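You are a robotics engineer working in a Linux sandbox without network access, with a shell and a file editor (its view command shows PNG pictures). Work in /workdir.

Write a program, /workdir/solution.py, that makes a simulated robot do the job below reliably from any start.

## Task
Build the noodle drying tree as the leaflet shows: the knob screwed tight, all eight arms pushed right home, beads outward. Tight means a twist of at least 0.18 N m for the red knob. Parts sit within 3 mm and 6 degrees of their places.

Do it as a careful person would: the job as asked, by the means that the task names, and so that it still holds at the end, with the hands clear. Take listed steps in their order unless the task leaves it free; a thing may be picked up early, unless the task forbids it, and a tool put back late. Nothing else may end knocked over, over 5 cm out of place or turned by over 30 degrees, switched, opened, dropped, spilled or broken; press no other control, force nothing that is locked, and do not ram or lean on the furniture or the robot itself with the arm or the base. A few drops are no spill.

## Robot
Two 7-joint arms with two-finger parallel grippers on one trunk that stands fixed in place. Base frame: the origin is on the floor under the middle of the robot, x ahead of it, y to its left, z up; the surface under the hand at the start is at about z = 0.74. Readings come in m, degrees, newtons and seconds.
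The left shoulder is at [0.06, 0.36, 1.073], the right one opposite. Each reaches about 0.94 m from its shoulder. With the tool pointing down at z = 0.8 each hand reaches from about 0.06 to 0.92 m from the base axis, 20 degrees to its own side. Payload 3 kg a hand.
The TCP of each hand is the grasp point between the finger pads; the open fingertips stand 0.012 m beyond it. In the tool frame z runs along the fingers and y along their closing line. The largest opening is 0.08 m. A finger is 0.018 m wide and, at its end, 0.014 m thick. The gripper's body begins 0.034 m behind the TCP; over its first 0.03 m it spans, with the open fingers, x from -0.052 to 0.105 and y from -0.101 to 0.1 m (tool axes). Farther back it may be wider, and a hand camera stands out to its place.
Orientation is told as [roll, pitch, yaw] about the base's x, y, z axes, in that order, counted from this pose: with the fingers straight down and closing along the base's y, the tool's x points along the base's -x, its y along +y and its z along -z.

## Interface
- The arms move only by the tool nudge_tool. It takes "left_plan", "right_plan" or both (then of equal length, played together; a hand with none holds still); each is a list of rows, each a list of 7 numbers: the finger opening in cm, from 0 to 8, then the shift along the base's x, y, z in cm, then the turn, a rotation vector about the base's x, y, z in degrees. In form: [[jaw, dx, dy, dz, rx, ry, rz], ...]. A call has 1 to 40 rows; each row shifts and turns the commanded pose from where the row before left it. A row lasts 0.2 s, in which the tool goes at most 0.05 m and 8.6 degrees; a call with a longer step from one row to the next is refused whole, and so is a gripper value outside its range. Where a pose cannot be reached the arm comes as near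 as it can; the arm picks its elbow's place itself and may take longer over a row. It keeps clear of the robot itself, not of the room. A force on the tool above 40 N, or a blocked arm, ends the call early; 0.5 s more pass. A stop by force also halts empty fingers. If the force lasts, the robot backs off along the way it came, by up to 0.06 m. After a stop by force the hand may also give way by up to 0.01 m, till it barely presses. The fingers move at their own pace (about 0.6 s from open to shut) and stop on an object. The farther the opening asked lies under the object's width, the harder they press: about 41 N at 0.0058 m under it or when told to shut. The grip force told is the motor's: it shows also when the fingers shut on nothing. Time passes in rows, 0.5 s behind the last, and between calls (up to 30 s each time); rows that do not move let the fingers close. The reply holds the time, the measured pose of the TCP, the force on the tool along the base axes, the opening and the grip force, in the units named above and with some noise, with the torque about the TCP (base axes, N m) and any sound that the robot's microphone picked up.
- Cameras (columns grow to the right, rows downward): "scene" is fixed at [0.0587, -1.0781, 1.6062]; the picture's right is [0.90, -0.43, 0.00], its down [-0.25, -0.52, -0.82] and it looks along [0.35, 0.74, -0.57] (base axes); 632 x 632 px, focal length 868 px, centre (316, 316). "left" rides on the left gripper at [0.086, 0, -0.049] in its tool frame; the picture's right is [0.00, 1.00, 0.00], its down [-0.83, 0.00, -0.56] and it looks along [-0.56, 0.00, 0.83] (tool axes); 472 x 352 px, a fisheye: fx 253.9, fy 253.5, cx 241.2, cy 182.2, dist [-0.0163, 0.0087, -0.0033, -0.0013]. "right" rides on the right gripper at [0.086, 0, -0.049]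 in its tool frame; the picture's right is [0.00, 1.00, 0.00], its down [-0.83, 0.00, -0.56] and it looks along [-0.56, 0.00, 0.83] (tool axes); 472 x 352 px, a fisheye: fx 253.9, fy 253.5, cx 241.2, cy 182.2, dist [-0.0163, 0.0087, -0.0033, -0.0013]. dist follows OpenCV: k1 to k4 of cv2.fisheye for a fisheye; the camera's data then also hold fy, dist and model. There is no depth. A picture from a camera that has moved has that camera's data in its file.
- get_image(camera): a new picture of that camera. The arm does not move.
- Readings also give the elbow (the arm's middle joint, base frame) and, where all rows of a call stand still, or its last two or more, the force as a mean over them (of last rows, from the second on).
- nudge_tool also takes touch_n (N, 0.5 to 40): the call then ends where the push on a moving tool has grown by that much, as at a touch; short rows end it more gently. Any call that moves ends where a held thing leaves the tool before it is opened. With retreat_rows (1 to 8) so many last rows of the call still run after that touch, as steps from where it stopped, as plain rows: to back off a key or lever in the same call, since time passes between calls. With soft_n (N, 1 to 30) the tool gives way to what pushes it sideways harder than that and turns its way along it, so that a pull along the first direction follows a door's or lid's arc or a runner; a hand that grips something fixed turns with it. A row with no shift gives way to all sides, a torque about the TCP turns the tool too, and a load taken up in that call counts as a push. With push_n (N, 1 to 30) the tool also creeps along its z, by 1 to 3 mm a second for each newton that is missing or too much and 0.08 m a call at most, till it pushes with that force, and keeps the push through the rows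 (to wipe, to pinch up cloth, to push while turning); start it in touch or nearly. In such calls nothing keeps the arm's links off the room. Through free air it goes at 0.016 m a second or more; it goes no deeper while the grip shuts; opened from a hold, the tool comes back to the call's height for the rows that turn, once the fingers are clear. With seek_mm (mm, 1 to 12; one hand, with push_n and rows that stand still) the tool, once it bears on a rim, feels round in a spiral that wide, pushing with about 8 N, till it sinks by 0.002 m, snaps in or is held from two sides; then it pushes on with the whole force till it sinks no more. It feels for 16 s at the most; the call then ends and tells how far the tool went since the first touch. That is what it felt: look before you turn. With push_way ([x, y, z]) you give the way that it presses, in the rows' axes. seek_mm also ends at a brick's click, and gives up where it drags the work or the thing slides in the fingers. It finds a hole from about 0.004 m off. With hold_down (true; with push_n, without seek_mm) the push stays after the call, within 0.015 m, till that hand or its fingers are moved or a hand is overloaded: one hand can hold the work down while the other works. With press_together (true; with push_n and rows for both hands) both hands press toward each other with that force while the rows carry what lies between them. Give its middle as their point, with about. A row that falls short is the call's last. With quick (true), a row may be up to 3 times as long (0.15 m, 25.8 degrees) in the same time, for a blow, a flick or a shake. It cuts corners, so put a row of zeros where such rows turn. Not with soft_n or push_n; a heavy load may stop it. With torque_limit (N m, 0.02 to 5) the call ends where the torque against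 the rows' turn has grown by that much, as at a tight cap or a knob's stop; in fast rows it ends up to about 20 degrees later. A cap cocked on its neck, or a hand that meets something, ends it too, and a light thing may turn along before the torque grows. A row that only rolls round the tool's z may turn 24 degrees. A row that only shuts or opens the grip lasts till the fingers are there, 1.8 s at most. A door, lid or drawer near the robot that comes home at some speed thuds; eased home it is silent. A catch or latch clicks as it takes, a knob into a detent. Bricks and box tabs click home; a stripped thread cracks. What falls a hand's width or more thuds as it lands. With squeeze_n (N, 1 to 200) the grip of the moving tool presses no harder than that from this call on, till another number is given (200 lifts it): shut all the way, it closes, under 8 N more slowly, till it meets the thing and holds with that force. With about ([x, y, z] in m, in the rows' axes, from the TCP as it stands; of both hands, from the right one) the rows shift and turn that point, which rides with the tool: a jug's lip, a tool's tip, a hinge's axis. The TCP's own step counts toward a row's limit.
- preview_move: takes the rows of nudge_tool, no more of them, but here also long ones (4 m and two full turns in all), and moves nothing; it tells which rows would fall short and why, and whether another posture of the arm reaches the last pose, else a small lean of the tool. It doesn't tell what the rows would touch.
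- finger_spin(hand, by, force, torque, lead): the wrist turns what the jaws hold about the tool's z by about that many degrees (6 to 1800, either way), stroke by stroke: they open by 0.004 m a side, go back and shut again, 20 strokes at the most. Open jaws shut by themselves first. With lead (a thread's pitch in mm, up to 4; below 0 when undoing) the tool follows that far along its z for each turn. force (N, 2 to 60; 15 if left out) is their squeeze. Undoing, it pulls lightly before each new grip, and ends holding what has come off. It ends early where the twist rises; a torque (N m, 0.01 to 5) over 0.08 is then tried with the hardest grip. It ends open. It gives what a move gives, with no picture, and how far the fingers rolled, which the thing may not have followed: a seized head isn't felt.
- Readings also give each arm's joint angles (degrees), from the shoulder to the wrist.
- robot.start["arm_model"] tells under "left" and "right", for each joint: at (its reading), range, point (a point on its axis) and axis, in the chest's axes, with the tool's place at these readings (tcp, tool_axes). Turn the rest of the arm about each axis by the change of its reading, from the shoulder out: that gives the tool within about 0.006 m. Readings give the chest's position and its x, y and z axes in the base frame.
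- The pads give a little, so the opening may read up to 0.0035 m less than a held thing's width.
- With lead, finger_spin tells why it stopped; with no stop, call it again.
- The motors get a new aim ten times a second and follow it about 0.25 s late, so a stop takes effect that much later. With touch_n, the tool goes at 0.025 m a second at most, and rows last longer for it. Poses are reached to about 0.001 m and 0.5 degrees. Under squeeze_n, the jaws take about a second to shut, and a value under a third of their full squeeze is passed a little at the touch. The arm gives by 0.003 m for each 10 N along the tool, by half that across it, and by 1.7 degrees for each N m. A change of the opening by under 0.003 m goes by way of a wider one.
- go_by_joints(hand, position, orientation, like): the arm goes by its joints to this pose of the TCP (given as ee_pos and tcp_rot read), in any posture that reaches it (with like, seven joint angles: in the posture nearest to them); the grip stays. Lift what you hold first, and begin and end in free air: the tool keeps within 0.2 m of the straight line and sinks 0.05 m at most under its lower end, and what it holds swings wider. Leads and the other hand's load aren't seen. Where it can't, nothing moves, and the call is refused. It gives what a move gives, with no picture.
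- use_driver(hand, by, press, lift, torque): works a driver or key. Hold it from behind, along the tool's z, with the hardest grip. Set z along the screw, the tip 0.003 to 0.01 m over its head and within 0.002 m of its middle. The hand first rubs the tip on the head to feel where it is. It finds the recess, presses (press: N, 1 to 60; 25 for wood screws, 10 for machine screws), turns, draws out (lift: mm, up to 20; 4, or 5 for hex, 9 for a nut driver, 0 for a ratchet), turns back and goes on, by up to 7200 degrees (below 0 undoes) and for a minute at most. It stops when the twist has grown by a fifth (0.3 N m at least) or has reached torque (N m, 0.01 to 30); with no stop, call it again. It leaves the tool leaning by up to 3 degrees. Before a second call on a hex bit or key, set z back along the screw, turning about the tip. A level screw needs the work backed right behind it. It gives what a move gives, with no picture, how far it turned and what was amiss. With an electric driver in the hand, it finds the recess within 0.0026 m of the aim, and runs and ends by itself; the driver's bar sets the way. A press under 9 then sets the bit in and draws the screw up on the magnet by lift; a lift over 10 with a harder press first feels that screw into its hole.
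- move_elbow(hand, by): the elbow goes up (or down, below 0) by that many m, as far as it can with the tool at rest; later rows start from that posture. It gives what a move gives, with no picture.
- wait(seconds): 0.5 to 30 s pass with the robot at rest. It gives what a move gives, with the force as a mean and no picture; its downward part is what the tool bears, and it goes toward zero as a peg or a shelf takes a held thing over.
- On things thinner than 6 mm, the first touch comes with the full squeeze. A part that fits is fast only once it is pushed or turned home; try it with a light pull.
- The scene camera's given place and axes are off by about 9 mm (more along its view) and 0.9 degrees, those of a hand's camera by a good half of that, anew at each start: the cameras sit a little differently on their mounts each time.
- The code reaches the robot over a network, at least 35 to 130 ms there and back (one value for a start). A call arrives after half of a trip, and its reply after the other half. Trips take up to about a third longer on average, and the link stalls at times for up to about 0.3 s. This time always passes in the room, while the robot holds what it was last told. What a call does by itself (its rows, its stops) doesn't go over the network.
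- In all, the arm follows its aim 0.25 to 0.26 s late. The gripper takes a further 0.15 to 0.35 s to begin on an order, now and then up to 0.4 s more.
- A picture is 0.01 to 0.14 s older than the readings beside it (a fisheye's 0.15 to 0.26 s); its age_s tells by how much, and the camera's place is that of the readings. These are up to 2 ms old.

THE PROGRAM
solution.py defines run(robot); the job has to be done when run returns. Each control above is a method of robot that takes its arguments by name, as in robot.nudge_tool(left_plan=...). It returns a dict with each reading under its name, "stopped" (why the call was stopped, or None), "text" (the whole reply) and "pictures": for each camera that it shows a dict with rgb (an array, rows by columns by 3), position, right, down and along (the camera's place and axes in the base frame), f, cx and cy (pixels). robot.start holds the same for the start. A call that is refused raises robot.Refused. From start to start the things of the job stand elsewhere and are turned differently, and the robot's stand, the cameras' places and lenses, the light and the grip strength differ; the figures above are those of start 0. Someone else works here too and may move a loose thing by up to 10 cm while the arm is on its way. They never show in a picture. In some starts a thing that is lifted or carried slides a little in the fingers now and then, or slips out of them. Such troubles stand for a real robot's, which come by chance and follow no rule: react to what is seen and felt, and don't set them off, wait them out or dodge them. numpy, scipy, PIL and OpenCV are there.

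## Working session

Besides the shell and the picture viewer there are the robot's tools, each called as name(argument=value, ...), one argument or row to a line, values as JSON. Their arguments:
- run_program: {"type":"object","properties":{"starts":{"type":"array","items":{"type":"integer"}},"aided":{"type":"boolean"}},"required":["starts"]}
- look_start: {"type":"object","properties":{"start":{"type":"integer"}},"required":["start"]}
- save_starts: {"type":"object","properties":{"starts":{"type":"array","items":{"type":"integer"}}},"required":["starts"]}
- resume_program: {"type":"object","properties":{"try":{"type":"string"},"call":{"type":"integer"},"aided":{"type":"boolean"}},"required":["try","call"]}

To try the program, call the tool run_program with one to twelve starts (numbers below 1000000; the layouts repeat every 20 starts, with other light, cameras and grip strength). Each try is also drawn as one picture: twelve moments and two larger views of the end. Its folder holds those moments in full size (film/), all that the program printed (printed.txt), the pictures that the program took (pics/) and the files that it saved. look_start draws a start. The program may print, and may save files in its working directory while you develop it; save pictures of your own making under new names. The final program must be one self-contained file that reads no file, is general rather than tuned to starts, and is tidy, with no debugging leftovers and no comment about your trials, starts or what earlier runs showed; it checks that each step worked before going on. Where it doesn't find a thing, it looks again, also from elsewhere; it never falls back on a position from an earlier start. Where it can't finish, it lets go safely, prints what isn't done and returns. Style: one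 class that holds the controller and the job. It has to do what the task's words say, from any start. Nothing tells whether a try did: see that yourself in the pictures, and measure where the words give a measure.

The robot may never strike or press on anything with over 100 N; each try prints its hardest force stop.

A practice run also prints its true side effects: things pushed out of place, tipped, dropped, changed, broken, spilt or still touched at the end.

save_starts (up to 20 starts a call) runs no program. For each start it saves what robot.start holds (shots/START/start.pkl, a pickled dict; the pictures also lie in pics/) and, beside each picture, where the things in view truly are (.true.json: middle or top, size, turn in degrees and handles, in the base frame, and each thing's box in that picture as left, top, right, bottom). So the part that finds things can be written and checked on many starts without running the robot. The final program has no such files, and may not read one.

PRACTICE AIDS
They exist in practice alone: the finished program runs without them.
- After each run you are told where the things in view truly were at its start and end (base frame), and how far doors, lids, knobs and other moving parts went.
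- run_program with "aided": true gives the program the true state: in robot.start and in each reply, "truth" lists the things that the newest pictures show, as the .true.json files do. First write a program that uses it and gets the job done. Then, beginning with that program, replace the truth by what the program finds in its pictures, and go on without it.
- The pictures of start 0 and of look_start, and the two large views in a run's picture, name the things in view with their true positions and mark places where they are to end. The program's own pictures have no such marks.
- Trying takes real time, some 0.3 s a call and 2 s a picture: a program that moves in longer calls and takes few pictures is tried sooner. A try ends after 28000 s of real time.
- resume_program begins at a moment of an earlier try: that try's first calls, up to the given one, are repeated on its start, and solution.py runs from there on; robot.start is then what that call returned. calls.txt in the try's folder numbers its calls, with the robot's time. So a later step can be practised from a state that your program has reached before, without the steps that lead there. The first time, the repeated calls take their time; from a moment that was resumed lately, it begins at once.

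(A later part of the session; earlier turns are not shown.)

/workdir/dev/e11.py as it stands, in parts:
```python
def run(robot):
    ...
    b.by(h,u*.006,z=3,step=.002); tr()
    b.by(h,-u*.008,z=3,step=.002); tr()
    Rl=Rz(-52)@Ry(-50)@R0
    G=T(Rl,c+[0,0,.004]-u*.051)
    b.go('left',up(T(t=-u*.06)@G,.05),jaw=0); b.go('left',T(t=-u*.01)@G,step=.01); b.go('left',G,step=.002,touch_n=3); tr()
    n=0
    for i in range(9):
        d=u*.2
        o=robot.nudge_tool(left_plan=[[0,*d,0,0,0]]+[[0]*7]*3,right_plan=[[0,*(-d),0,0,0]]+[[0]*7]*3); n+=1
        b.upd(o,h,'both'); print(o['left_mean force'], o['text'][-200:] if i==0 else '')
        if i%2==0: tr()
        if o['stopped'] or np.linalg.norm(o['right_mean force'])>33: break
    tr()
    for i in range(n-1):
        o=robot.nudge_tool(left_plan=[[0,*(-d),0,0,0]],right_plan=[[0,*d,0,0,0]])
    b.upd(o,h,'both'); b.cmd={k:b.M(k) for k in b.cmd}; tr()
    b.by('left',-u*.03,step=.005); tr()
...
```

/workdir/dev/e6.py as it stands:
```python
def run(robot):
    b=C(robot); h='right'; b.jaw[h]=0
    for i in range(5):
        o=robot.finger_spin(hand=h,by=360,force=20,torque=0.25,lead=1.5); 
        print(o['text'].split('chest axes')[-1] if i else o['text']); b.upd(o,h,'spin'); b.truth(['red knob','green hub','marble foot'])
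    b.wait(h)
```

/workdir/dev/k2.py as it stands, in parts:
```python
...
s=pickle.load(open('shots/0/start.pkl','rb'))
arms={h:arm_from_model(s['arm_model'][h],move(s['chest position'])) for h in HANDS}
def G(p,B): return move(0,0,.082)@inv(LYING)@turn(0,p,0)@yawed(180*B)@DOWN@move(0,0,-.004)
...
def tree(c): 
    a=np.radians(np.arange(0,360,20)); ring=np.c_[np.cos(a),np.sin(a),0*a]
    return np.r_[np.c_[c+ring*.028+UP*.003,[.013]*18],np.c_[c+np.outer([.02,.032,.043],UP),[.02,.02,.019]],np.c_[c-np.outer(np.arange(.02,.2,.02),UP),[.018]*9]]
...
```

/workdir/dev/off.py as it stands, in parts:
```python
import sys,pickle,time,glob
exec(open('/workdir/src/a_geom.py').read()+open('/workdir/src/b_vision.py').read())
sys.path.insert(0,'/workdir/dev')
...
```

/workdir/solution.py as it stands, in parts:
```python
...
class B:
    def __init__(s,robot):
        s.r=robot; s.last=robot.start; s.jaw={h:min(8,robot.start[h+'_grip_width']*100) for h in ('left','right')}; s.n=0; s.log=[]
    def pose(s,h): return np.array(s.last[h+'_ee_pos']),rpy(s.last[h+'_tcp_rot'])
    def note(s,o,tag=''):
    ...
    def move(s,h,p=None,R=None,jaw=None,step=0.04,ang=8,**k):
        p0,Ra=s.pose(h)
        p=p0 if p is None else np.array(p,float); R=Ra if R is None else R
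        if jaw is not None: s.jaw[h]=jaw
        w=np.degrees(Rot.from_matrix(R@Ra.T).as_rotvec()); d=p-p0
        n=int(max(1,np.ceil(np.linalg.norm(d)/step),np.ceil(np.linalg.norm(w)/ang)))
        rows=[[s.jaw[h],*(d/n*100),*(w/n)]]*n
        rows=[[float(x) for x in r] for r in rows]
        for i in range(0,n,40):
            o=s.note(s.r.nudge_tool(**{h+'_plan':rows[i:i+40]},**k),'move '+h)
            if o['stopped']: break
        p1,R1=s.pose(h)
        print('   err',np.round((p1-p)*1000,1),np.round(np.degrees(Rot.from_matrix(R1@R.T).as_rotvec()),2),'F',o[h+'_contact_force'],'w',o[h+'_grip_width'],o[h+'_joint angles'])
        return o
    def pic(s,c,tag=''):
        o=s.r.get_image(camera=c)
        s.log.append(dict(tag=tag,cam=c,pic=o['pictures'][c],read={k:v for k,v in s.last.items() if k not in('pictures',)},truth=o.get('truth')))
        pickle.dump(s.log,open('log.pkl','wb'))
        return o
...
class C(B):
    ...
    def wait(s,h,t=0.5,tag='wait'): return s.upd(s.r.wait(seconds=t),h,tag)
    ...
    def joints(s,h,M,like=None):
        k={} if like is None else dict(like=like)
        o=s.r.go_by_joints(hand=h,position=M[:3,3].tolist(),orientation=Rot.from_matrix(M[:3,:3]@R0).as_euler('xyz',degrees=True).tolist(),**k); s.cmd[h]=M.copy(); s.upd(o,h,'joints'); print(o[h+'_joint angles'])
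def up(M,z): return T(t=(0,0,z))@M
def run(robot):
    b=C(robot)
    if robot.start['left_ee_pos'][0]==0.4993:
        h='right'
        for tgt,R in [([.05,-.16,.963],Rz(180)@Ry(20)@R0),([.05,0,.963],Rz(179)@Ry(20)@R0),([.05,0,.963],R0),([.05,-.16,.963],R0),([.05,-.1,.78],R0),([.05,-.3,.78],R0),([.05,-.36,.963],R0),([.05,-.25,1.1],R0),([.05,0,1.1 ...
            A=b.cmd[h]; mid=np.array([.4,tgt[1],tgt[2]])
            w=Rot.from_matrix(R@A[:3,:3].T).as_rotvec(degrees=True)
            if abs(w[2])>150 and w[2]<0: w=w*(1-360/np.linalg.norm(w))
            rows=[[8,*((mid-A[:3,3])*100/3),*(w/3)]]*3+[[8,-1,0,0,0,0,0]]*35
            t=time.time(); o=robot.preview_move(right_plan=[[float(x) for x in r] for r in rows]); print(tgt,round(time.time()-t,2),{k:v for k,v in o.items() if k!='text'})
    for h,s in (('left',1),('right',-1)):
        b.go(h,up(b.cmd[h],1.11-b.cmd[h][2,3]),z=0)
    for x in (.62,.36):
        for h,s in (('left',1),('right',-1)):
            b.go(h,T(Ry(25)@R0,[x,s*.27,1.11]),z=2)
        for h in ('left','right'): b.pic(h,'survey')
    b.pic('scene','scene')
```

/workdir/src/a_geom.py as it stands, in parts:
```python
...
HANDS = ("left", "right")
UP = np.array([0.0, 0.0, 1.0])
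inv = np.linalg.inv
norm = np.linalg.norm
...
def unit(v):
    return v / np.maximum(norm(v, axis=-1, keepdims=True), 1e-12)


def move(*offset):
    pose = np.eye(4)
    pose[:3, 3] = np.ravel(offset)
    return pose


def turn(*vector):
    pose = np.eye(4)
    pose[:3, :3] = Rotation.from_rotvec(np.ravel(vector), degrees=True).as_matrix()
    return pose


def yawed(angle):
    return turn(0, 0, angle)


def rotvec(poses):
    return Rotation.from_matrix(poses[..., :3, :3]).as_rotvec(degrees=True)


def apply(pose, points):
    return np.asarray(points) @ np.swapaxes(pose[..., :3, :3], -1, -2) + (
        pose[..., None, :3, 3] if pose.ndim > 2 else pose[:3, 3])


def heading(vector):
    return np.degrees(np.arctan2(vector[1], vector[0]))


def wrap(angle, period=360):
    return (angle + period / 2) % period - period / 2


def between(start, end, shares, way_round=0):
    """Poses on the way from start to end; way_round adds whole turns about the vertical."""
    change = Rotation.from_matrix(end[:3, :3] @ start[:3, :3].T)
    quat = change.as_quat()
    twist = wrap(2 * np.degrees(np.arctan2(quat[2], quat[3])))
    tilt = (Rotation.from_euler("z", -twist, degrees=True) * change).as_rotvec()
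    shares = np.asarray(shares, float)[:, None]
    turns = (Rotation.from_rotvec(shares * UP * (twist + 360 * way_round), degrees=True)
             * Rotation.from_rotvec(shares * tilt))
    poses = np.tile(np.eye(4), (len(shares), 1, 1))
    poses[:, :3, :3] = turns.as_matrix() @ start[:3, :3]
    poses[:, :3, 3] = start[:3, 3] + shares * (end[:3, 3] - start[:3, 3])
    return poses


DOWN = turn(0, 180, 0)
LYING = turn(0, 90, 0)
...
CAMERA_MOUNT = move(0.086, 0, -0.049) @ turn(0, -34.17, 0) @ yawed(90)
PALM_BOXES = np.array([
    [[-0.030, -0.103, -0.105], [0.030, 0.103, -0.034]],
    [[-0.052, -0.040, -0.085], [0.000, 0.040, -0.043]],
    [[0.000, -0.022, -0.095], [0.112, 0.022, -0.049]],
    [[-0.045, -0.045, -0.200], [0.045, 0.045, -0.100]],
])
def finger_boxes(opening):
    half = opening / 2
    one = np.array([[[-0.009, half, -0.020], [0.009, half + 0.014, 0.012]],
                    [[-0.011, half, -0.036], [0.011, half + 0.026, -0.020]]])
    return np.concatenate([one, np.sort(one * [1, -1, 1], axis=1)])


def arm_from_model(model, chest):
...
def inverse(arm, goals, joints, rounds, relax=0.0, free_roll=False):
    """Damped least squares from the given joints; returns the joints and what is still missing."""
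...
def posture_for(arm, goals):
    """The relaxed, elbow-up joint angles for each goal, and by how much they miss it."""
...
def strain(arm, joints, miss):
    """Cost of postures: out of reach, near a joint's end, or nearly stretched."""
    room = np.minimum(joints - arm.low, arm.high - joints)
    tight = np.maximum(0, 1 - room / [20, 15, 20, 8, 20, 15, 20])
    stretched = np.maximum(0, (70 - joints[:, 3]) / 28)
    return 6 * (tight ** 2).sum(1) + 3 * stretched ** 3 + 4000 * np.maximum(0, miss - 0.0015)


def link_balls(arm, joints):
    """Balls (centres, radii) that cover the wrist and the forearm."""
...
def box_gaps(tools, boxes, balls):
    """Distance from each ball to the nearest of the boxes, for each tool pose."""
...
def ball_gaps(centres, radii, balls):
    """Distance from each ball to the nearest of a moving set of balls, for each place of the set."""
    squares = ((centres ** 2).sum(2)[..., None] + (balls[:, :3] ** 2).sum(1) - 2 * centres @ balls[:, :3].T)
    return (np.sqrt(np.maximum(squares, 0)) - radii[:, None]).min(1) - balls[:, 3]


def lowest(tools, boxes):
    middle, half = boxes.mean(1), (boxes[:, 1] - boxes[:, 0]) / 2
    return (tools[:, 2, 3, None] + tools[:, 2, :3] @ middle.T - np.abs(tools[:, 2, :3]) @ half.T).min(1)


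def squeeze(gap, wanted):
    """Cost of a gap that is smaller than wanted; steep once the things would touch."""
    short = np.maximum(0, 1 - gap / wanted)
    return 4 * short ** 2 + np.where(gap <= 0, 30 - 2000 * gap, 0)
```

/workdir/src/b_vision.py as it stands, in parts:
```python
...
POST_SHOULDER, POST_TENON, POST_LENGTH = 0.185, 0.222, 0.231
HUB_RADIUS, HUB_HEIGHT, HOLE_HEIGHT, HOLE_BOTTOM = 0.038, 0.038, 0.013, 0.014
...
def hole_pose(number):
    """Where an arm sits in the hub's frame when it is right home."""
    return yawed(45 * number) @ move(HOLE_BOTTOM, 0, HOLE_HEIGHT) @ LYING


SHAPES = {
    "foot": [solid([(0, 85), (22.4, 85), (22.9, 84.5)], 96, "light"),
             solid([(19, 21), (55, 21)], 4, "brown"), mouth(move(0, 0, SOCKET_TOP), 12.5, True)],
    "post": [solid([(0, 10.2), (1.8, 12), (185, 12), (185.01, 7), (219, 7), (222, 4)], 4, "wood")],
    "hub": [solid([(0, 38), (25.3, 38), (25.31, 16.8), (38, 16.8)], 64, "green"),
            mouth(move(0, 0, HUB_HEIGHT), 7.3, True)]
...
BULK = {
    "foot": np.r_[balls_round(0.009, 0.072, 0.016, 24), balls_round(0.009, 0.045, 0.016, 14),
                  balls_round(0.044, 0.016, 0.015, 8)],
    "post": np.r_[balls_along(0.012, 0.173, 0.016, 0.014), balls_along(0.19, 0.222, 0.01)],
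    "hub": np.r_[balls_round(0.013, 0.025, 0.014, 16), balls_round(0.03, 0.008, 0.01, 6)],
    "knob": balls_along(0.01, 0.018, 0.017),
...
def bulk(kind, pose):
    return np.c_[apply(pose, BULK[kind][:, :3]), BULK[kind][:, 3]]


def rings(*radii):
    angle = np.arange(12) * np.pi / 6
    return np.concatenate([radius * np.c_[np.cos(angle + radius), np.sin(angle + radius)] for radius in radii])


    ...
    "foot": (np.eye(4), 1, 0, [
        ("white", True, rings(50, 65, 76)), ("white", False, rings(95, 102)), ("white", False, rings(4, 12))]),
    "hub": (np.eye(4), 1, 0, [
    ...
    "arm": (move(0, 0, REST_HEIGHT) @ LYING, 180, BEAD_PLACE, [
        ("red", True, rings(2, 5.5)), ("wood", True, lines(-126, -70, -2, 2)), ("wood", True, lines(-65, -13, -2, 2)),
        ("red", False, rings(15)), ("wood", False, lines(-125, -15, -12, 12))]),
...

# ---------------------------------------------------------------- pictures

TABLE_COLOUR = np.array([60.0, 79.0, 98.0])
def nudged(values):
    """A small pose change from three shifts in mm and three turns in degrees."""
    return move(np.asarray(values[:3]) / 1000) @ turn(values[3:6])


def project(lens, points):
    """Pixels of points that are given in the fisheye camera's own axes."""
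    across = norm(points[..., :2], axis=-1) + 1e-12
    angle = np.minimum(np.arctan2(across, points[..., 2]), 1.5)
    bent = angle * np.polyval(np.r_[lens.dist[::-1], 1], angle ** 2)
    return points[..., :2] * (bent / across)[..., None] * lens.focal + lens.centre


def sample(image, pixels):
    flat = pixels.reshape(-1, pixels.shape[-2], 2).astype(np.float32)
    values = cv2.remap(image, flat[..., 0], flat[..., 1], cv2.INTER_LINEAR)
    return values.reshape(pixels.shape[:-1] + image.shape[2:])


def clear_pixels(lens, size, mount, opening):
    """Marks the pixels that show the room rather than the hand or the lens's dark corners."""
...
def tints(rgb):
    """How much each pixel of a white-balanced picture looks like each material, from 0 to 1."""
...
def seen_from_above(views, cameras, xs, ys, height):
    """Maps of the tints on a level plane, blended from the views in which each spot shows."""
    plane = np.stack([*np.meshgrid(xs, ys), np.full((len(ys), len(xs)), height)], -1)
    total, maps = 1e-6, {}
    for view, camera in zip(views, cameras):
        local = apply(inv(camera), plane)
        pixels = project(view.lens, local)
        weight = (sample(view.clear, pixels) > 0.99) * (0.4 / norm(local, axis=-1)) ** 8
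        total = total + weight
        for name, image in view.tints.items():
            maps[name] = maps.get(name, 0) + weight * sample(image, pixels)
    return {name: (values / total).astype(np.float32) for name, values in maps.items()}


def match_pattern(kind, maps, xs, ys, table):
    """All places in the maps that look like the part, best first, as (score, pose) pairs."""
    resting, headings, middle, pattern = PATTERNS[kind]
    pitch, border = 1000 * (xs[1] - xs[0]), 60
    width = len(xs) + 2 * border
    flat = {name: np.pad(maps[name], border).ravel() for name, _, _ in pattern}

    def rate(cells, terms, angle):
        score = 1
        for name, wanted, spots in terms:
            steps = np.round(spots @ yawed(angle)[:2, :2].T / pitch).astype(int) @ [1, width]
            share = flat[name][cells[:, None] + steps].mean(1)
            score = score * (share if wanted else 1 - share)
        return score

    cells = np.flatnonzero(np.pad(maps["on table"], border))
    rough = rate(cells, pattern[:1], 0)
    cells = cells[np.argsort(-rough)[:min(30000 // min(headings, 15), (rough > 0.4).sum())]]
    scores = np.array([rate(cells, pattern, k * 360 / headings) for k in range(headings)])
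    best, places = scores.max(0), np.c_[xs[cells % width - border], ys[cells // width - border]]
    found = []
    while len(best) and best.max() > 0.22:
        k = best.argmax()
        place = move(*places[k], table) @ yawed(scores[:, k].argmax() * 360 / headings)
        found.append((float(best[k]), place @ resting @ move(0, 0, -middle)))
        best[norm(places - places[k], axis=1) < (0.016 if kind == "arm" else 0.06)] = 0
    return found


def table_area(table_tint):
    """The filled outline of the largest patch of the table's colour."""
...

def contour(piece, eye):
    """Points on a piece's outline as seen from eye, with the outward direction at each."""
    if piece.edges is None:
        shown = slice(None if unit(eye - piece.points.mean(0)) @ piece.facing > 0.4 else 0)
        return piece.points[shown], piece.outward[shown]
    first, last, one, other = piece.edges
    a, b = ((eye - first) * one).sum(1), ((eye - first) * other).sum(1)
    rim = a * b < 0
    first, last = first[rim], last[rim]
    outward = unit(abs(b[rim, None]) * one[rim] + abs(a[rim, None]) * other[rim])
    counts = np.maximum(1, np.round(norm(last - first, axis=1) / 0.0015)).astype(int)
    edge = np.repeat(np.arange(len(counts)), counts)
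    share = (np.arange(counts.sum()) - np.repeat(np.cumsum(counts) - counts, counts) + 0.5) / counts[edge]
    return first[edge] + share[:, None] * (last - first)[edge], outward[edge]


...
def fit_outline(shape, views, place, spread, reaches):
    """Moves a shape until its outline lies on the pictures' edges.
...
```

View /workdir/dev/a.png

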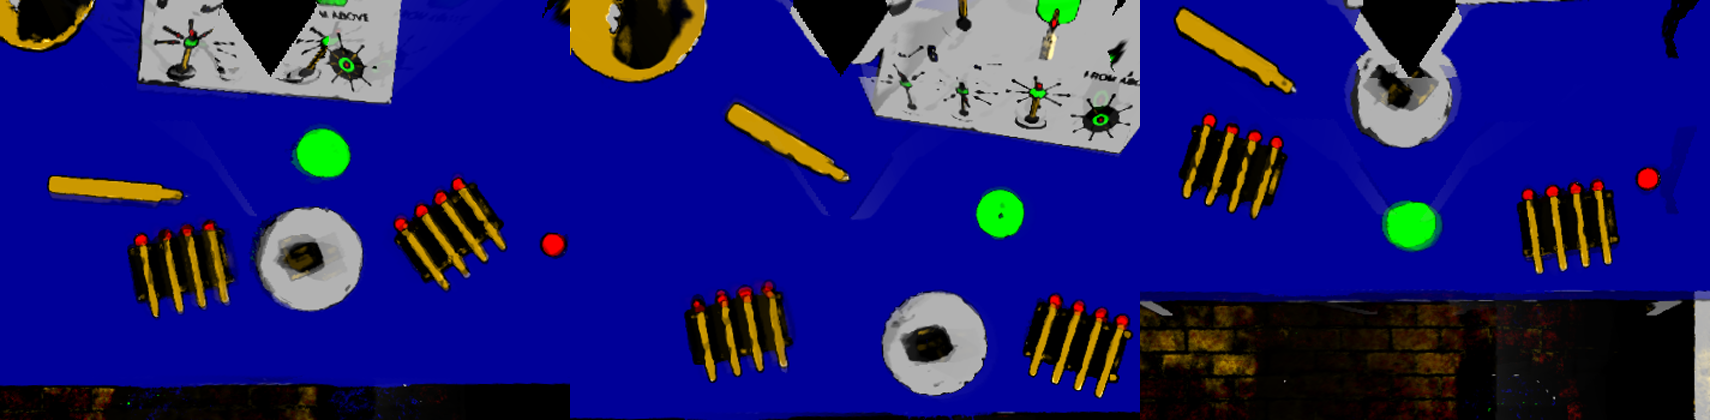

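```bash
cd /workdir && python3 - <<'EOF'
p='src/b_vision.py'; s=open(p).read()
s=s.replace('''        ("white", True, rings(50, 65, 76)), ("white", False, rings(95, 102)), ("white", False, rings(4, 12))]),''',
'''        ("white", True, rings(50, 65, 76)), ("table", True, rings(95, 102)), ("white", False, rings(4, 12))]),''')
s=s.replace('''("red", True, rings(2, 5.5)),''','''("red", True, rings(2, 4.5)),''')
s=s.replace('''        weight = (sample(view.clear, pixels) > 0.99) * (0.4''','''        weight = (sample(view.well_clear, pixels) > 0.99) * (0.4''')
a=s.index("def contour(")
s=s[:a]+'''def standing_things(views, cameras, table):
    """Balls over everything that stands on the table: what no view can see past to the table."""
    xs, ys, heights = np.arange(0.1, 1.3, 0.02), np.arange(-0.9, 0.9, 0.02), np.arange(0.01, 0.29, 0.025)
    grid = np.stack(np.meshgrid(xs, ys, table + heights, indexing="ij"), -1).transpose(2, 1, 0, 3)
    free = np.zeros(grid.shape[:3], bool)
    for view, camera in zip(views, cameras):
        free |= sample(view.tints["table"] * view.well_clear, project(view.lens, apply(inv(camera), grid))) > 0.5
    ceiling = 0.06 + 2.2 * 0.02 * ndimage.distance_transform_edt(~free[0])
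    filled = np.logical_and.accumulate(~free, 0) & (heights[:, None, None] < ceiling)
    filled &= ndimage.binary_erosion(table_area(free[0] * 1.0))
    shell = filled & ~ndimage.binary_erosion(filled, border_value=1)
    return np.c_[grid[shell], np.full(shell.sum(), 0.015)]


'''+s[a:]
open(p,'w').write(s)
EOF
cat > src/c_class.py <<'EOF'


# ---------------------------------------------------------------- ways to hold the parts

OPENING = {"post": 0.05, "hub": 0.06, "knob": 0.056, "arm": 0.022}
HELD_WIDTH = {"post": 0.0236, "hub": 0.033, "knob": 0.031, "arm": 0.009}
ARM_ROLLS = np.array([0, 12, -12, 25, -25, 40, -40, 55, -55, 70, -70])
PADS = move(0, 0, 0.004)
TIGHT = 0.26


def side_grip(station, pitch, roll=0, flipped=False):
    """The tool's pose in the frame of a lying post or arm; the camera faces the part's first end unless flipped."""
    return (move(0, 0, station) @ yawed(roll) @ inv(LYING) @ turn(0, pitch, 0) @ yawed(180 * flipped)
            @ DOWN @ inv(PADS))


def top_grip(height, yaw, lean):
    return move(0, 0, height) @ yawed(yaw) @ turn(0, lean, 0) @ DOWN @ inv(PADS)


# Each entry is (dislike, grip).
GRIPS = {
    "post": [(abs(pitch - 22) / 15 + abs(station - 0.11) * 20 + 3 * flipped, side_grip(station, pitch, 0, flipped))
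             for station in (0.11, 0.14) for pitch in (22, 12, 0, -12) for flipped in (False, True)],
    "hub": [(abs(lean) / 8, top_grip(0.036, yaw, lean)) for yaw in range(0, 360, 15) for lean in (0, 10, -10, 20, -20)],
    "knob": [(abs(lean) / 4, top_grip(0.019, yaw, lean)) for yaw in range(0, 360, 15) for lean in (0, 12, -12, 24, -24)],
    "arm": [(dislike, side_grip(station, pitch, 0, flipped)) for dislike, station, pitch, flipped in (
        (0, 0.08, 20, False), (0.3, 0.08, 30, False), (0.8, 0.08, 42, False), (0.4, 0.07, 13, False),
        (4, 0.08, 12, True), (4, 0.08, 0, True), (4, 0.088, -14, True), (4.5, 0.09, -24, True))],
}


class TreeBuilder:
    """Drives the robot through the job. A RuntimeError marks a step that has to be tried again."""

    def __init__(self, robot):
        self.robot = robot
        self.state = dict(robot.start)
        chest = move(self.state["chest position"])
        chest[:3, :3] = np.array(self.state["chest axes"]).T
        self.arms = {hand: arm_from_model(self.state["arm_model"][hand], chest) for hand in HANDS}
        self.aim = {hand: self.tool(hand) for hand in HANDS}
        self.opening = {hand: min(0.08, self.state[hand + "_grip_width"]) for hand in HANDS}
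        self.mount = {hand: CAMERA_MOUNT for hand in HANDS}
        self.balance = {hand: np.ones(3, np.float32) for hand in HANDS}
        self.load = {hand: None for hand in HANDS}
        self.table = 0.74
        self.scenery = np.empty((0, 4))
        self.loose = {kind: [] for kind in OPENING}
        self.foot = None
        self.post = None
        self.fitted = []
        self.filled = set()

    # ------------------------------------------------------------ readings and plain moves

    def note(self, reply):
        self.state.update(reply)
        return reply

    def tool(self, hand):
        pose = move(self.state[hand + "_ee_pos"])
        pose[:3, :3] = Rotation.from_euler("xyz", self.state[hand + "_tcp_rot"], degrees=True).as_matrix()
        return pose @ DOWN

    def joints(self, hand):
        return np.array(self.state[hand + "_joint angles"], float)

    def play(self, hand, poses, **options):
        """Sends the tool through the poses, one a row; returns why it stopped early, if it did."""
        poses = np.array([self.aim[hand], *poses])
        turns = rotvec(poses[1:, :3, :3] @ np.swapaxes(poses[:-1, :3, :3], 1, 2))
        rows = np.c_[np.full(len(turns), 100 * self.opening[hand]), 100 * np.diff(poses[:, :3, 3], axis=0), turns]
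        for first in range(0, len(rows), 40):
            reply = self.note(self.robot.nudge_tool(**{hand + "_plan": rows[first:first + 40].tolist()}, **options))
            self.aim[hand] = self.tool(hand) if reply["stopped"] else poses[1:][first:first + 40][-1]
            self.check_load(hand)
            if reply["stopped"]:
                return reply["stopped"]
        return None

    def line(self, hand, goal, step=0.02, **options):
        return self.play(hand, rows_to(self.aim[hand], goal, step), **options)

    def shift(self, hand, offset, step=0.015, **options):
        return self.line(hand, move(offset) @ self.aim[hand], step, **options)

    def settle(self, hand, goal):
        """Goes to a pose close by and takes out what error the readings still show."""
        self.line(hand, goal, 0.01)
        for _ in range(3):
            tool = self.tool(hand)
            offset, twist = goal[:3, 3] - tool[:3, 3], rotvec(goal @ inv(tool))
            if norm(offset) > 0.012 or norm(twist) > 3:
                raise RuntimeError("the arm does not get to where it is sent")
            if norm(offset) < 0.0005 and norm(twist) < 0.3:
                break
            self.aim[hand] = tool
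            self.line(hand, goal)

    def set_opening(self, hand, opening):
        self.opening[hand] = opening
        self.play(hand, [self.aim[hand]] * 4)

    def check_load(self, hand):
        load = self.load[hand]
        if load and self.state[hand + "_grip_width"] < 0.4 * HELD_WIDTH[load.kind]:
            self.load[hand] = None
            raise RuntimeError(f"the {load.kind} slipped out of the fingers")

    # ------------------------------------------------------------ choosing poses and routes

    def hub(self):
        return self.post @ move(0, 0, POST_SHOULDER)

    def tree_balls(self, holes):
        balls = [np.empty((0, 4))] if self.foot is None else [bulk("foot", self.foot)]
        for kind, height in (("post", 0), ("hub", POST_SHOULDER), ("knob", POST_SHOULDER + HUB_HEIGHT)):
            if kind in self.fitted:
                balls.append(bulk(kind, self.post @ move(0, 0, height)))
        return np.concatenate(balls + [bulk("arm", self.hub() @ hole_pose(k)) for k in holes])

    def obstacles(self, hand, holes=None, without=()):
        """Balls round all that the hand must keep clear of, leaving out the given kinds of loose part."""
        balls = [self.scenery, self.tree_balls(self.filled if holes is None else holes)]
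        balls += [bulk(kind, pose) for kind, poses in self.loose.items() if kind not in without for pose in poses]
        for arm in self.arms.values():
            balls.append(np.c_[arm.points[0] + np.outer(np.arange(-0.3, 0.11, 0.08), UP), np.full(6, 0.075)])
        return np.concatenate(balls)

    def crowding(self, tools, links, opening, balls, load=None):
        """Cost of hand, wrist and load coming near the balls."""
        low, high = tools[:, :3, 3].min(0) - 0.5, tools[:, :3, 3].max(0) + 0.5
        balls = balls[((balls[:, :3] > low) & (balls[:, :3] < high)).all(1)]
        if not len(balls):
            return np.zeros(len(tools))
        cost = (squeeze(box_gaps(tools, PALM_BOXES, balls).min(1), 0.016)
                + squeeze(box_gaps(tools, finger_boxes(opening), balls).min(1), 0.006)
                + squeeze(ball_gaps(*links, balls).min(1), 0.025))
        if load:
            held = bulk(load.kind, load.pose)
            cost += squeeze(ball_gaps(apply(tools, held[:, :3]), held[:, 3], balls).min(1), 0.008)
        return cost

    def effort(self, hand, tools, opening, balls, solved=None, load=None):
        """Cost of each tool pose for reach, joint limits and clearance, and the wrist's balls there."""
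        arm = self.arms[hand]
        joints, miss = solved or posture_for(arm, tools)
        centres, radii = link_balls(arm, joints)
        headroom = np.minimum(lowest(tools, PALM_BOXES), (centres[..., 2] - radii).min(1)) - self.table
        cost = strain(arm, joints, miss) + squeeze(headroom, 0.035)
        hopeful = cost < 100
        if hopeful.any():
            cost[hopeful] += self.crowding(tools[hopeful], (centres[hopeful], radii), opening, balls, load)
        return cost, (centres, radii)

    def worst_effort(self, hand, tools, offsets, opening, balls):
        """The largest cost of each tool pose when it is also shifted by each of the offsets."""
        stacked = np.concatenate([move(offset) @ tools for offset in offsets])
        return self.effort(hand, stacked, opening, balls)[0].reshape(len(offsets), -1).max(0)

    def route_costs(self, hand, routes):
        """Follows each route as the arm will, and rates its worst rows."""
        length = max(map(len, routes))
        poses = np.array([np.concatenate([route, route[[-1] * (length - len(route))]]) for route in routes])
        joints, track = np.tile(self.joints(hand), (len(routes), 1)), []
        for row in range(length):
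            joints, miss = inverse(self.arms[hand], poses[:, row], joints, 2)
            track.append(np.c_[joints, miss])
        real = np.arange(length) < np.array([len(route) for route in routes])[:, None]
        tools, track, load = poses[real], np.stack(track, 1)[real], self.load[hand]
        opening = HELD_WIDTH[load.kind] if load else self.opening[hand]
        cost = self.effort(hand, tools, opening, self.obstacles(hand), (track[:, :7], track[:, 7]), load)[0]
        bottom = lowest(tools, finger_boxes(opening))
        if load:
            held = bulk(load.kind, load.pose)
            bottom = np.minimum(bottom, (apply(tools, held[:, :3])[..., 2] - held[:, 3]).min(1))
        costs = np.zeros(real.shape)
        costs[real] = cost + squeeze(bottom - self.table - 0.02, 0.02)
        return costs.max(1), 0.5 * costs.max(1) + 0.15 * costs.sum(1) + 0.015 * real.sum(1)

    def routes(self, hand, goal, effort):
        """Rows that lead to the goal: straight, by way of a greater height, or also sloping and round about."""
        start, shoulder = self.aim[hand], self.arms[hand].points[0]

        def exits(pose, height):
            ways = [UP]
            if effort > 1:
                ways += [UP + 0.6 * unit((shoulder - pose[:3, 3]) * [1, 1, 0])]
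                ways += [-pose[:3, 2]] * int(0.35 < -pose[2, 2] < 0.99)
            rise = max(0, height - pose[2, 3])
            return [move(way * rise / way[2]) @ pose for way in (ways if rise > 0.01 else ways[:1])]

        found = []
        for height in self.table + np.array([0.13, 0.21, 0.29, 0.35, 0.42] if effort else [0.0]):
            for first, last, way_round in itertools.product(exits(start, height), exits(goal, height), (0, 1, -1)):
                if abs(twist_between(first, last) + 360 * way_round) > 320:
                    continue
                across = rows_to(first, last, 0.04, way_round)
                bows = [np.zeros(3)] + [shoulder + [0.42, 0, 0] - across[len(across) // 2, :3, 3]] * (effort > 2)
                for bow in bows:
                    bowed = across.copy()
                    bowed[:-1, :2, 3] += 0.5 * np.outer(np.sin(np.linspace(0, np.pi, len(across))[1:]), bow[:2])
                    found.append(evened([start, *rows_to(start, first, 0.03), *bowed, *rows_to(last, goal, 0.03)]))
        return found

    def travel(self, hand, goal, making_room=True):
        """Takes the hand to the goal through free air."""
        if making_room:
            self.park(HANDS[hand == "left"])
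        options = []
        for effort in range(4):
            routes = self.routes(hand, goal, effort)
            options += zip(*self.route_costs(hand, routes), routes)
            worst, cost, route = min(options, key=lambda option: option[1])
            if worst < (0.5, 2, 8, 0)[effort]:
                break
        if worst > 28:
            raise RuntimeError("no free way for the arm")
        stopped = self.play(hand, [*route, goal])
        if stopped or norm(self.tool(hand)[:3, 3] - goal[:3, 3]) > 0.015:
            raise RuntimeError(f"the {hand} arm was held up on its way ({stopped or 'fell short'})")

    def park(self, hand):
        """Takes the hand up and aside, and untwists the arm there."""
        arm = self.arms[hand]
        side = np.sign(arm.points[0, 1])
        place = move(arm.points[0, 0] + 0.3, arm.points[0, 1] + 0.14 * side, self.table + 0.4)
        if norm(self.aim[hand][:3, 3] - place[:3, 3]) < 0.02:
            return
        goal = place @ DOWN
        self.travel(hand, goal, making_room=False)
        if not self.load[hand] and abs(self.joints(hand)[2]) > 20:
            posture = posture_for(arm, goal[None])[0][0]
            self.note(self.robot.go_by_joints(hand=hand, position=goal[:3, 3].tolist(), orientation=[0.0, 0.0, 0.0],
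                                              like=posture.tolist()))
            self.aim[hand] = goal

    # ------------------------------------------------------------ seeing

    def picture(self, hand):
        """A white-balanced picture from the hand's camera, taken once the hand stands still."""
        for _ in range(4):
            before = self.tool(hand)
            self.note(self.robot.wait(seconds=0.5))
            if norm(self.tool(hand)[:3, 3] - before[:3, 3]) < 0.0004:
                break
        self.check_load(hand)
        shot = self.robot.get_image(camera=hand)["pictures"][hand]
        lens = SimpleNamespace(focal=np.array([shot["f"], shot["fy"]]), centre=np.array([shot["cx"], shot["cy"]]),
                               dist=np.array(shot["dist"]))
        rgb = np.asarray(shot["rgb"], np.float32)
        table = (rgb[..., 2] > 1.2 * rgb[..., 0]) & (rgb[..., 2] > 1.08 * rgb[..., 1]) & (rgb.sum(2) > 100)
        if table.mean() > 0.08:
            self.balance[hand] = (TABLE_COLOUR / np.median(rgb[table], 0)).astype(np.float32)
        rgb = rgb * self.balance[hand]
        clear = clear_pixels(lens, rgb.shape[:2], self.mount[hand], self.state[hand + "_grip_width"])
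        return SimpleNamespace(hand=hand, tool=self.tool(hand), lens=lens, rgb=rgb, tints=tints(rgb), clear=clear,
                               well_clear=cv2.erode(clear, np.ones((19, 19))))

    def camera(self, view):
        return view.tool @ self.mount[view.hand]

    def free_hands(self):
        return [hand for hand in HANDS if not self.load[hand]]

    def look(self, target, distance, pitch=25, roll=0, aside=0, earlier=(), hands=None, variety=0):
        """Takes a picture of the target with the hand and heading that are easiest and differ from earlier views."""
        sight = distance * (turn(8, aside, 0) @ move(UP))[:3, 3]
        leans = [(0, pitch, roll), (1.5, pitch - 15, roll / 2), (3, 0, 0), (4, -15, 0)]
        options = []
        for hand in hands or self.free_hands():
            tools = np.array([move(target) @ yawed(yaw) @ turn(lean_x, lean_y, 0) @ DOWN
                              for _, lean_y, lean_x in leans for yaw in range(0, 360, 15)])
            tools = tools @ move(-apply(self.mount[hand], sight))
            cost = self.worst_effort(hand, tools, [0 * UP, -0.015 * UP], 0.08, self.obstacles(hand))
            cost += np.repeat([dislike for dislike, _, _ in leans], 24)
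            cost += norm(rotvec(tools @ inv(self.aim[hand])), axis=1) / 150
            cost += 2 * norm(tools[:, :3, 3] - self.aim[hand][:3, 3], axis=1)
            for view in earlier:
                cost += 5 * np.exp(-norm((tools @ self.mount[hand] - self.camera(view))[:, :3, 3], axis=1) / 0.05)
                cost += variety * np.exp(-norm(rotvec(tools @ inv(view.tool)), axis=1) / 60)
            options.append((cost.min(), hand, tools[cost.argmin()]))
        _, hand, tool = min(options, key=lambda option: option[0])
        self.opening[hand] = 0.08
        self.travel(hand, tool)
        return self.picture(hand)

    def survey(self, round_no=0):
        """Pictures of the whole table from high up; later rounds look from other places."""
        views = []
        for hand in self.free_hands():
            side = np.sign(self.arms[hand].points[0, 1])
            self.opening[hand] = 0.08
            stations = [[(0.42, 0.33, 20, 0), (0.64, 0.22, 10, 0)],
                        [(0.4, 0.12, 25, -20), (0.6, 0.45, 12, 0), (0.6, -0.05, 8, -25)]][round_no % 2]
            for x, y, pitch, yaw in stations:
                self.travel(hand, move(x, side * y, self.table + 0.37) @ yawed(side * yaw) @ turn(0, pitch, 0) @ DOWN)
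                views.append(self.picture(hand))
        return views

    def candidates(self, kind, views):
        xs, ys = np.arange(0.1, 1.2, 0.003), np.arange(-0.8, 0.8, 0.003)
        maps = seen_from_above(views, [self.camera(view) for view in views], xs, ys, self.table + 0.02)
        maps["on table"] = ndimage.binary_dilation(table_area(maps["table"]), iterations=5)
        return match_pattern(kind, maps, xs, ys, self.table)

    def map_scenery(self, views):
        """Keeps as obstacles all standing things that are not parts of the tree."""
        balls = standing_things(views, [self.camera(view) for view in views], self.table)
        parts = np.concatenate([self.tree_balls(()), *(bulk(kind, pose) for kind, poses in self.loose.items()
                                                       for pose in poses)])
        gaps = (norm(balls[:, None, :2] - parts[:, :2], axis=2) - parts[:, 3]).min(1, initial=1)
        self.scenery = balls[gaps > 0.03]

    def refine(self, kind, pose, views, spread, reaches=(10, 5, 2.5, 2), shape=None):
        """Fits a standing or lying part; spread is (sideways mm, height mm, tilt and heading degrees)."""
        sideways, height, tilt, yaw = spread
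        middle = move(apply(pose, BULK[kind][:, :3].mean(0)))

        def placed(values):
            return middle @ nudged(values) @ inv(middle) @ pose

        fit = fit_outline(shape or SHAPES[kind], views, lambda values, view: inv(self.camera(view)) @ placed(values),
                          [sideways, sideways, height, tilt, tilt, yaw], reaches)
        fit.pose = placed(fit.values)
        return fit

    def square_up(self, kind, pose, views):
        """Turns a round part about its axis until its square hole fits the pictures."""
        fits = [self.refine(kind, pose @ yawed(yaw), views, (0.3, 0.1, 0.1, 6), (4, 2)) for yaw in range(0, 90, 10)]
        square = 2 if kind == "foot" else 1
        return max(fits, key=lambda fit: fit.support + np.nan_to_num(fit.shares[square])).pose

    def confirm(self, kind, pose, views):
        """The exact pose of a part that seems to lie at pose, or None if the close views do not show it there."""
        pose = self.refine(kind, pose, views, (8, 8, 3, 4), (14, 8, 4), SHAPES[kind][:1 + (kind == "arm")]).pose
        if kind in ("foot", "hub"):
            pose = self.square_up(kind, pose, views)
        fit = self.refine(kind, pose, views, (3, 3, 3, 3), (4, 2.5, 2))
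        return fit.pose if fit.support > 0.5 and not (kind == "arm" and fit.shares[1] < 0.25) else None

    def pick_out(self, kind, count, views):
        """Takes close looks at the likeliest places in the views until count parts are confirmed."""
        found, looked = [], []
        for _, rough in self.candidates(kind, views)[:count + 4]:
            target = apply(rough, BULK[kind][:, :3].mean(0))
            if len(found) >= count or any(norm(target - place) < 0.07 for place in looked):
                continue
            if kind == "arm":
                near = [apply(pose, 0.07 * UP) for _, pose in self.candidates(kind, views)]
                target = np.mean([place for place in near if norm(place - target) < 0.125], 0)
            looked.append(target)
            distance = 0.17 if kind in ("hub", "knob") else 0.22
            close = [self.look(target, distance)]
            close.append(self.look(target, distance, 5, earlier=close, hands=[close[0].hand]))
            for score, pose in self.candidates(kind, close[:1])[:count + 2]:
                if score > 0.3 and norm(apply(pose, BULK[kind][:, :3].mean(0)) - target) < 0.13:
                    pose = self.confirm(kind, pose, close)
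                    if pose is not None and all(norm((pose - other)[:3, 3]) > 0.009 for other in found):
                        found.append(pose)
        return found

    def search(self, kind, count=1):
        """Looks over the table afresh, from ever other places, until count parts of this kind are found."""
        found = []
        for round_no in range(3):
            views = self.survey(round_no)
            found = max(found, self.pick_out(kind, count, views), key=len)
            if len(found) >= count or (found and round_no):
                return found, views
        raise RuntimeError(f"no {kind} is to be seen on the table")

    def locate(self, kind, count=1):
        if len(self.loose[kind]) < count:
            self.loose[kind], views = self.search(kind, count)
            self.map_scenery(views)
        return self.loose[kind]

    def calibrate(self, foot):
        """Finds how the hands' cameras really sit, and the foot's exact pose, from many views of the foot."""
        views = []
        for hand in HANDS[::-1]:
            own = []
            for distance, pitch, roll, aside in ((0.33, 20, 0, 30), (0.2, 35, 0, 0), (0.21, 20, 28, -12),
                                                 (0.2, -5, 0, 0), (0.21, 20, -28, 12), (0.33, 20, 0, -30)):
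                own.append(self.look(foot[:3, 3] + 0.03 * UP, distance, pitch, roll, aside, own, [hand], variety=3))
            views += own
        for shape, size, reaches in ((SHAPES["foot"][:1], 1, (25, 14, 7, 4)), (SHAPES["foot"], 0.5, (4, 2.5, 2, 2))):
            def mounted(values, hand):
                return self.mount[hand] @ nudged(values[6:] if hand == "left" else values)

            def standing(values):
                return move(values[12:15] / 1000) @ foot @ yawed(values[15])

            fit = fit_outline(shape, views,
                              lambda values, view: inv(view.tool @ mounted(values, view.hand)) @ standing(values),
                              size * np.array([8, 8, 8, 1, 1, 1] * 2 + [15, 15, 10, 5]), reaches)
            self.mount = {hand: mounted(fit.values, hand) for hand in HANDS}
            foot = standing(fit.values)
            if size == 1:
                foot = self.square_up("foot", foot, views[1::3])
        if fit.support < 0.6:
            raise RuntimeError("the views of the foot do not agree")
        self.foot, self.table = foot, foot[2, 3]
        return views

    def take_stock(self):
        """Finds the foot, calibrates the cameras on it, and finds all other parts."""
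        self.foot, views = None, []
        for round_no in range(3):
            views += self.survey(round_no)
            feet = self.candidates("foot", views)
            if feet and feet[0][0] > 0.6:
                break
        if not feet:
            raise RuntimeError("the foot is not to be seen")
        self.foot = feet[0][1]
        for kind in self.loose:
            self.loose[kind] = [pose for _, pose in self.candidates(kind, views)[:8 if kind == "arm" else 1]]
        self.map_scenery(views)
        views += self.calibrate(self.foot)
        for kind in ("knob", "hub", "arm", "post"):
            self.loose[kind] = self.pick_out(kind, 8 if kind == "arm" else 1, views)
        self.map_scenery(views)
EOF
python3 - <<'EOF'
p='/workdir/src/a_geom.py'; s=open(p).read()
a=s.index("def between("); b=s.index("DOWN = ")
s=s[:a]+'''def twist_between(start, end):
    """The part of the turn from start to end that goes about the vertical."""
    quat = Rotation.from_matrix(end[:3, :3] @ start[:3, :3].T).as_quat()
    return wrap(2 * np.degrees(np.arctan2(quat[2], quat[3])))


def rows_to(start, end, step, way_round=0):
    """Poses on the straight way to end and one more at rest; way_round adds whole turns about the vertical."""
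    twist = twist_between(start, end)
    tilt = rotvec(yawed(-twist) @ end @ inv(start))
    twist += 360 * way_round
    offset = end[:3, 3] - start[:3, 3]
    count = int(np.ceil(max(norm(offset) / step, np.hypot(twist, norm(tilt)) / 7.5, 1e-3)))
    shares = np.minimum(np.arange(1, count + 2) / count, 1)[:, None]
    turns = Rotation.from_rotvec(shares * UP * twist, degrees=True) * Rotation.from_rotvec(shares * tilt, degrees=True)
    poses = np.tile(np.eye(4), (count + 1, 1, 1))
    poses[:, :3, :3] = turns.as_matrix() @ start[:3, :3]
    poses[:, :3, 3] = start[:3, 3] + shares * offset
    return poses


def evened(poses):
    """The rows after the first pose, with overlong ones split and no more than one at rest in a row."""
    rows, resting = [], True
    for start, end in zip(poses, poses[1:]):
        still = np.allclose(start, end, atol=1e-6)
        if norm((end - start)[:3, 3]) > 0.048:
            rows.extend(rows_to(start, end, 0.045)[:-1])
        elif not (still and resting):
            rows.append(end)
        resting = still
    return np.array(rows or poses[-1:])


'''+s[b:]
open(p,'w').write(s)
EOF
cat > dev/hooks.py <<'EOF'


# ---- development hooks
import pickle as _pk, time as _tm, traceback as _tb, os as _os
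np.set_printoptions(linewidth=200, suppress=True, precision=2)
_LOG = open('trace.txt', 'w'); _N = [0, 0]
def dbg(*a): print(*a, file=_LOG, flush=True)
def _p(M):
    M = np.asarray(M); return f"{np.round(M[:3,3]*1000,1)}z{np.round(M[:3,2],3)}x{heading(M[:3,0]):.1f}"
class Proxy:
    def __init__(s, robot): s._r = robot; s.start = robot.start; s.Refused = robot.Refused; s.st = dict(robot.start); s.truth = {}
    def __getattr__(s, name):
        f = getattr(s._r, name)
        def g(**k):
            _N[0] += 1
            o = f(**k)
            if name == 'get_image':
                _N[1] += 1; c = k['camera']; s.truth = o.get('truth') or []
                _pk.dump(dict(cam=c, pic=o['pictures'][c], read={a: b for a, b in s.st.items() if a not in ('pictures', 'truth', 'arm_model')}, truth=o.get('truth')), open(f'v{_N[1]:03d}.pkl', 'wb'))
                dbg(f'  #{_N[0]} picture {_N[1]} {c}')
            else:
                s.st.update(o)
                h = k.get('hand') or ('left' if 'left_plan' in k else 'right' if 'right_plan' in k else None)
                extra = {a: b for a, b in o.items() if not a.startswith(('left_', 'right_', 'chest', 'truth', 'pictures', 'text', 'time_s', 'stopped')) and 'allow' not in a}
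                if h or extra: h = h or 'right'; dbg(f"  #{_N[0]} t{o['time_s']:.0f} {name[:6]} {h[0]} n{len(k.get(h+'_plan',[]))} p{np.array(s.st[h+'_ee_pos'])*1000} F{s.st[h+'_contact_force']} w{s.st[h+'_grip_width']} q{np.round(s.st[h+'_joint angles']).astype(int)}", {a: b for a, b in k.items() if 'plan' not in a and a not in ('hand','like','position','orientation')} or '', o['stopped'] or '', extra or '')
            return o
        return g
def _wrap(name, show):
    f = getattr(TreeBuilder, name, None)
    if f is None: return
    def g(self, *a, **k):
        t = _tm.process_time()
        try: r = f(self, *a, **k)
        except Exception as e:
            dbg('!!', name, repr(e)); raise
        m = show(self, r, *a, **k)
        if m: dbg(name, m, f'({_tm.process_time()-t:.1f}s)')
        return r
    setattr(TreeBuilder, name, g)
def _fit(r): return f"sup {r.support:.2f} sh{r.shares[:3]} sc {r.scatter:.2f} d{r.values}"
_wrap('route_costs', lambda s, r, h, routes: f"{h[0]} n{len(routes)} worst {r[0][r[1].argmin()]:.1f} cost {r[1].min():.1f}" if r[0][r[1].argmin()] > 2 or len(routes) > 20 else None)
_wrap('candidates', lambda s, r, kind, v: f"{kind} {np.array([x[0] for x in r[:11]])}")
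_wrap('refine', lambda s, r, kind, pose, views, spread, *a, **k: f"{kind} {_fit(r)} {_p(r.pose)}" if spread != (0.3, 0.1, 0.1, 6) and spread[0] != 8 else None)
_wrap('calibrate', lambda s, r, f: f"foot {_p(s.foot)} " + ' '.join(f"{h} {(inv(CAMERA_MOUNT)@s.mount[h])[:3,3]*1000}{rotvec(inv(CAMERA_MOUNT)@s.mount[h])}" for h in HANDS))
_wrap('map_scenery', lambda s, r, v: f"{len(s.scenery)}")
def _save(b, name):
    _pk.dump({k: v for k, v in b.__dict__.items() if k not in ('robot', 'state')}, open(name + '.pkl', 'wb'))
EOF
cat > dev/r1.py <<'EOF'
def run(robot):
    b=TreeBuilder(Proxy(robot))
    try: b.take_stock()
    except Exception: dbg(_tb.format_exc()); print('FAILED')
    _save(b,'stock')
EOF
cat > dev/mk.sh <<'EOF'
#!/bin/bash
cd /workdir; cat src/a_geom.py src/b_vision.py src/c_class.py $(ls src/d_*.py 2>/dev/null) dev/hooks.py dev/$1.py > solution.py; python3 -c "exec(open('/workdir/solution.py').read().split('# ---- development hooks')[0])"
EOF
chmod +x dev/mk.sh; dev/mk.sh r1
```

```text
(no output)
```

run_program(
  starts=[0],
  aided=true,
)

```text
start 0: the program ran to its end; ended at 155 s after 84 calls; force stops 0; side effects: none; picture: runs/015_start0/film.png
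truly, at the start (base frame, m): marble foot middle [0.531, -0.043, 0.767], turned 174.0 degrees; square post middle [0.568, 0.242, 0.752], turned 84.0 degrees; green hub middle [0.52, -0.394, 0.759], turned 91.0 degrees; drying arm middle [0.359, 0.17, 0.763], turned -111.0 degrees; drying arm middle [0.344, 0.133, 0.763], turned -111.0 degrees; drying arm middle [0.331, 0.097, 0.763], turned -111.0 degrees; drying arm middle [0.317, 0.062, 0.763], turned -111.0 degrees; drying arm middle [0.32, -0.229, 0.763], turned -64.0 degrees; drying arm middle [0.338, -0.265, 0.763], turned -64.0 degrees; drying arm middle [0.354, -0.299, 0.763], turned -64.0 degrees; drying arm middle [0.37, -0.331, 0.763], turned -64.0 degrees; red knob middle [0.644, -0.41, 0.757], turned -47.0 degrees; notched rest middle [0.343, 0.114, 0.751], turned -111.0 degrees; notched rest middle [0.351, -0.278, 0.751], turned -64.0 degrees; leaflet middle [0.827, -0.114, 0.873], turned -91.0 degrees
truly, at the end (base frame, m): marble foot middle [0.531, -0.043, 0.767], turned 174.0 degrees; square post middle [0.568, 0.242, 0.752], turned 84.0 degrees; green hub middle [0.52, -0.394, 0.759], turned 91.0 degrees; drying arm middle [0.359, 0.17, 0.763], turned -111.0 degrees; drying arm middle [0.344, 0.133, 0.763], turned -111.0 degrees; drying arm middle [0.331, 0.097, 0.763], turned -111.0 degrees; drying arm middle [0.317, 0.062, 0.763], turned -111.0 degrees; drying arm middle [0.32, -0.229, 0.763], turned -64.0 degrees; drying arm middle [0.338, -0.265, 0.763], turned -64.0 degrees; drying arm middle [0.354, -0.299, 0.763], turned -64.0 degrees; drying arm middle [0.37, -0.331, 0.763], turned -64.0 degrees; red knob middle [0.644, -0.41, 0.757], turned -47.0 degrees; notched rest middle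 [0.343, 0.114, 0.751], turned -111.0 degrees; mixing basin middle [0.835, 0.38, 0.783], turned -90.0 degrees; leaflet middle [0.827, -0.114, 0.873], turned -91.0 degrees
```

```bash
cd /workdir; d=$(ls -d runs/*_start0 | tail -1); ls $d | head -5; grep -v "^  #" $d/trace.txt | cut -c1-220 | tail -60
```

```text
calls.txt
film
film.png
pics
printed.txt
candidates foot [0.91 0.39 0.25 0.23] (0.8s)
candidates post [0.68 0.22] (0.4s)
candidates hub [1.] (0.2s)
candidates knob [0.98] (0.3s)
candidates arm [0.93 0.89 0.85 0.85 0.84 0.79 0.68 0.65 0.42] (0.3s)
map_scenery 768 (0.0s)
route_costs l n2 worst 39.6 cost 25.9 (0.1s)
route_costs l n10 worst 9.5 cost 7.3 (0.4s)
route_costs l n50 worst 9.5 cost 7.3 (2.3s)
route_costs l n100 worst 9.5 cost 7.3 (4.9s)
calibrate foot [530.8 -43.1 739.4]z[0. 0. 1.]x-5.5 left [ 1.97 -2.5  -9.4 ][-0.35  0.18 -0.29] right [ 4.58 -7.39 -0.15][-0.5   0.13 -0.35] (14.3s)
candidates knob [0.88] (0.8s)
candidates knob [1.] (0.1s)
refine knob sup 1.00 sh[1.] sc 0.22 d[ 0.02  0.07  0.02  0.51 -0.04 -0.05] [ 644.5 -409.6  739.3]z[-0.01 -0.03  1.  ]x-0.2 (0.0s)
candidates hub [0.88] (0.9s)
candidates hub [1.] (0.1s)
refine hub sup 0.85 sh[0.85 0.88  nan] sc 0.44 d[ 0.08 -0.04 -0.1  -1.59  0.2  -1.98] [ 520.3 -393.9  739.2]z[-0.01  0.    1.  ]x6.0 (0.0s)
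candidates arm [0.93 0.87 0.85 0.84 0.83 0.8  0.8  0.79 0.29] (0.8s)
candidates arm [0.93 0.87 0.85 0.84 0.83 0.8  0.8  0.79 0.29] (0.8s)
route_costs r n2 worst 50.3 cost 76.3 (0.0s)
candidates arm [1.   1.   0.99 0.94] (0.1s)
refine arm sup 0.96 sh[0.97 0.9 ] sc 0.18 d[-0.02  0.03 -0.03  0.11  0.02 -0.04] [ 257.9 -258.8  762.1]z[0.9  0.43 0.01]x46.4 (0.1s)
refine arm sup 0.95 sh[0.97 0.89] sc 0.25 d[ 0.06  0.04  0.03  0.06  0.04 -0.03] [ 292.1 -329.1  762.1]z[0.9  0.44 0.01]x44.8 (0.1s)
refine arm sup 0.96 sh[0.98 0.86] sc 0.21 d[-0.01  0.03 -0.04 -0.11 -0.07 -0.01] [ 275.4 -294.8  762.2]z[0.9  0.43 0.01]x2.1 (0.1s)
refine arm sup 0.95 sh[0.94 1.  ] sc 0.21 d[0.03 0.02 0.06 0.22 0.1  0.  ] [ 308.  -361.8  762.1]z[0.9  0.44 0.01]x79.1 (0.1s)
candidates arm [0.93 0.87 0.85 0.84 0.83 0.8  0.8  0.79 0.29] (0.9s)
candidates arm [1.   1.   0.98 0.95 0.56] (0.1s)
refine arm sup 0.98 sh[0.98 0.99] sc 0.21 d[ 0.   -0.01 -0.04  0.04 -0.08  0.01] [294.3 195.  762.2]z[ 0.93 -0.36  0.02]x7.2 (0.0s)
refine arm sup 0.96 sh[0.95 1.  ] sc 0.20 d[-0.05  0.02  0.06 -0.04 -0.13  0.07] [266.1 122.3 762.2]z[ 0.93 -0.36  0.02]x-17.6 (0.0s)
refine arm sup 0.98 sh[0.98 1.  ] sc 0.22 d[-0.05  0.   -0.08 -0.06 -0.13  0.05] [279.8 157.8 762.1]z[ 0.93 -0.36  0.02]x-23.4 (0.0s)
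refine arm sup 0.98 sh[0.98 0.95] sc 0.20 d[-0.01  0.02 -0.04 -0.03 -0.12  0.08] [252.3  86.9 762.3]z[ 0.94 -0.35  0.02]x-20.9 (0.0s)
candidates post [0.85] (1.0s)
candidates post [1.] (0.2s)
refine post sup 0.79 sh[0.79] sc 0.21 d[-0.02 -0.    0.12  0.02  0.18 -0.03] [578.5 356.4 752.5]z[-0.1  -0.99 -0.  ]x173.1 (0.1s)
map_scenery 783 (0.2s)
```

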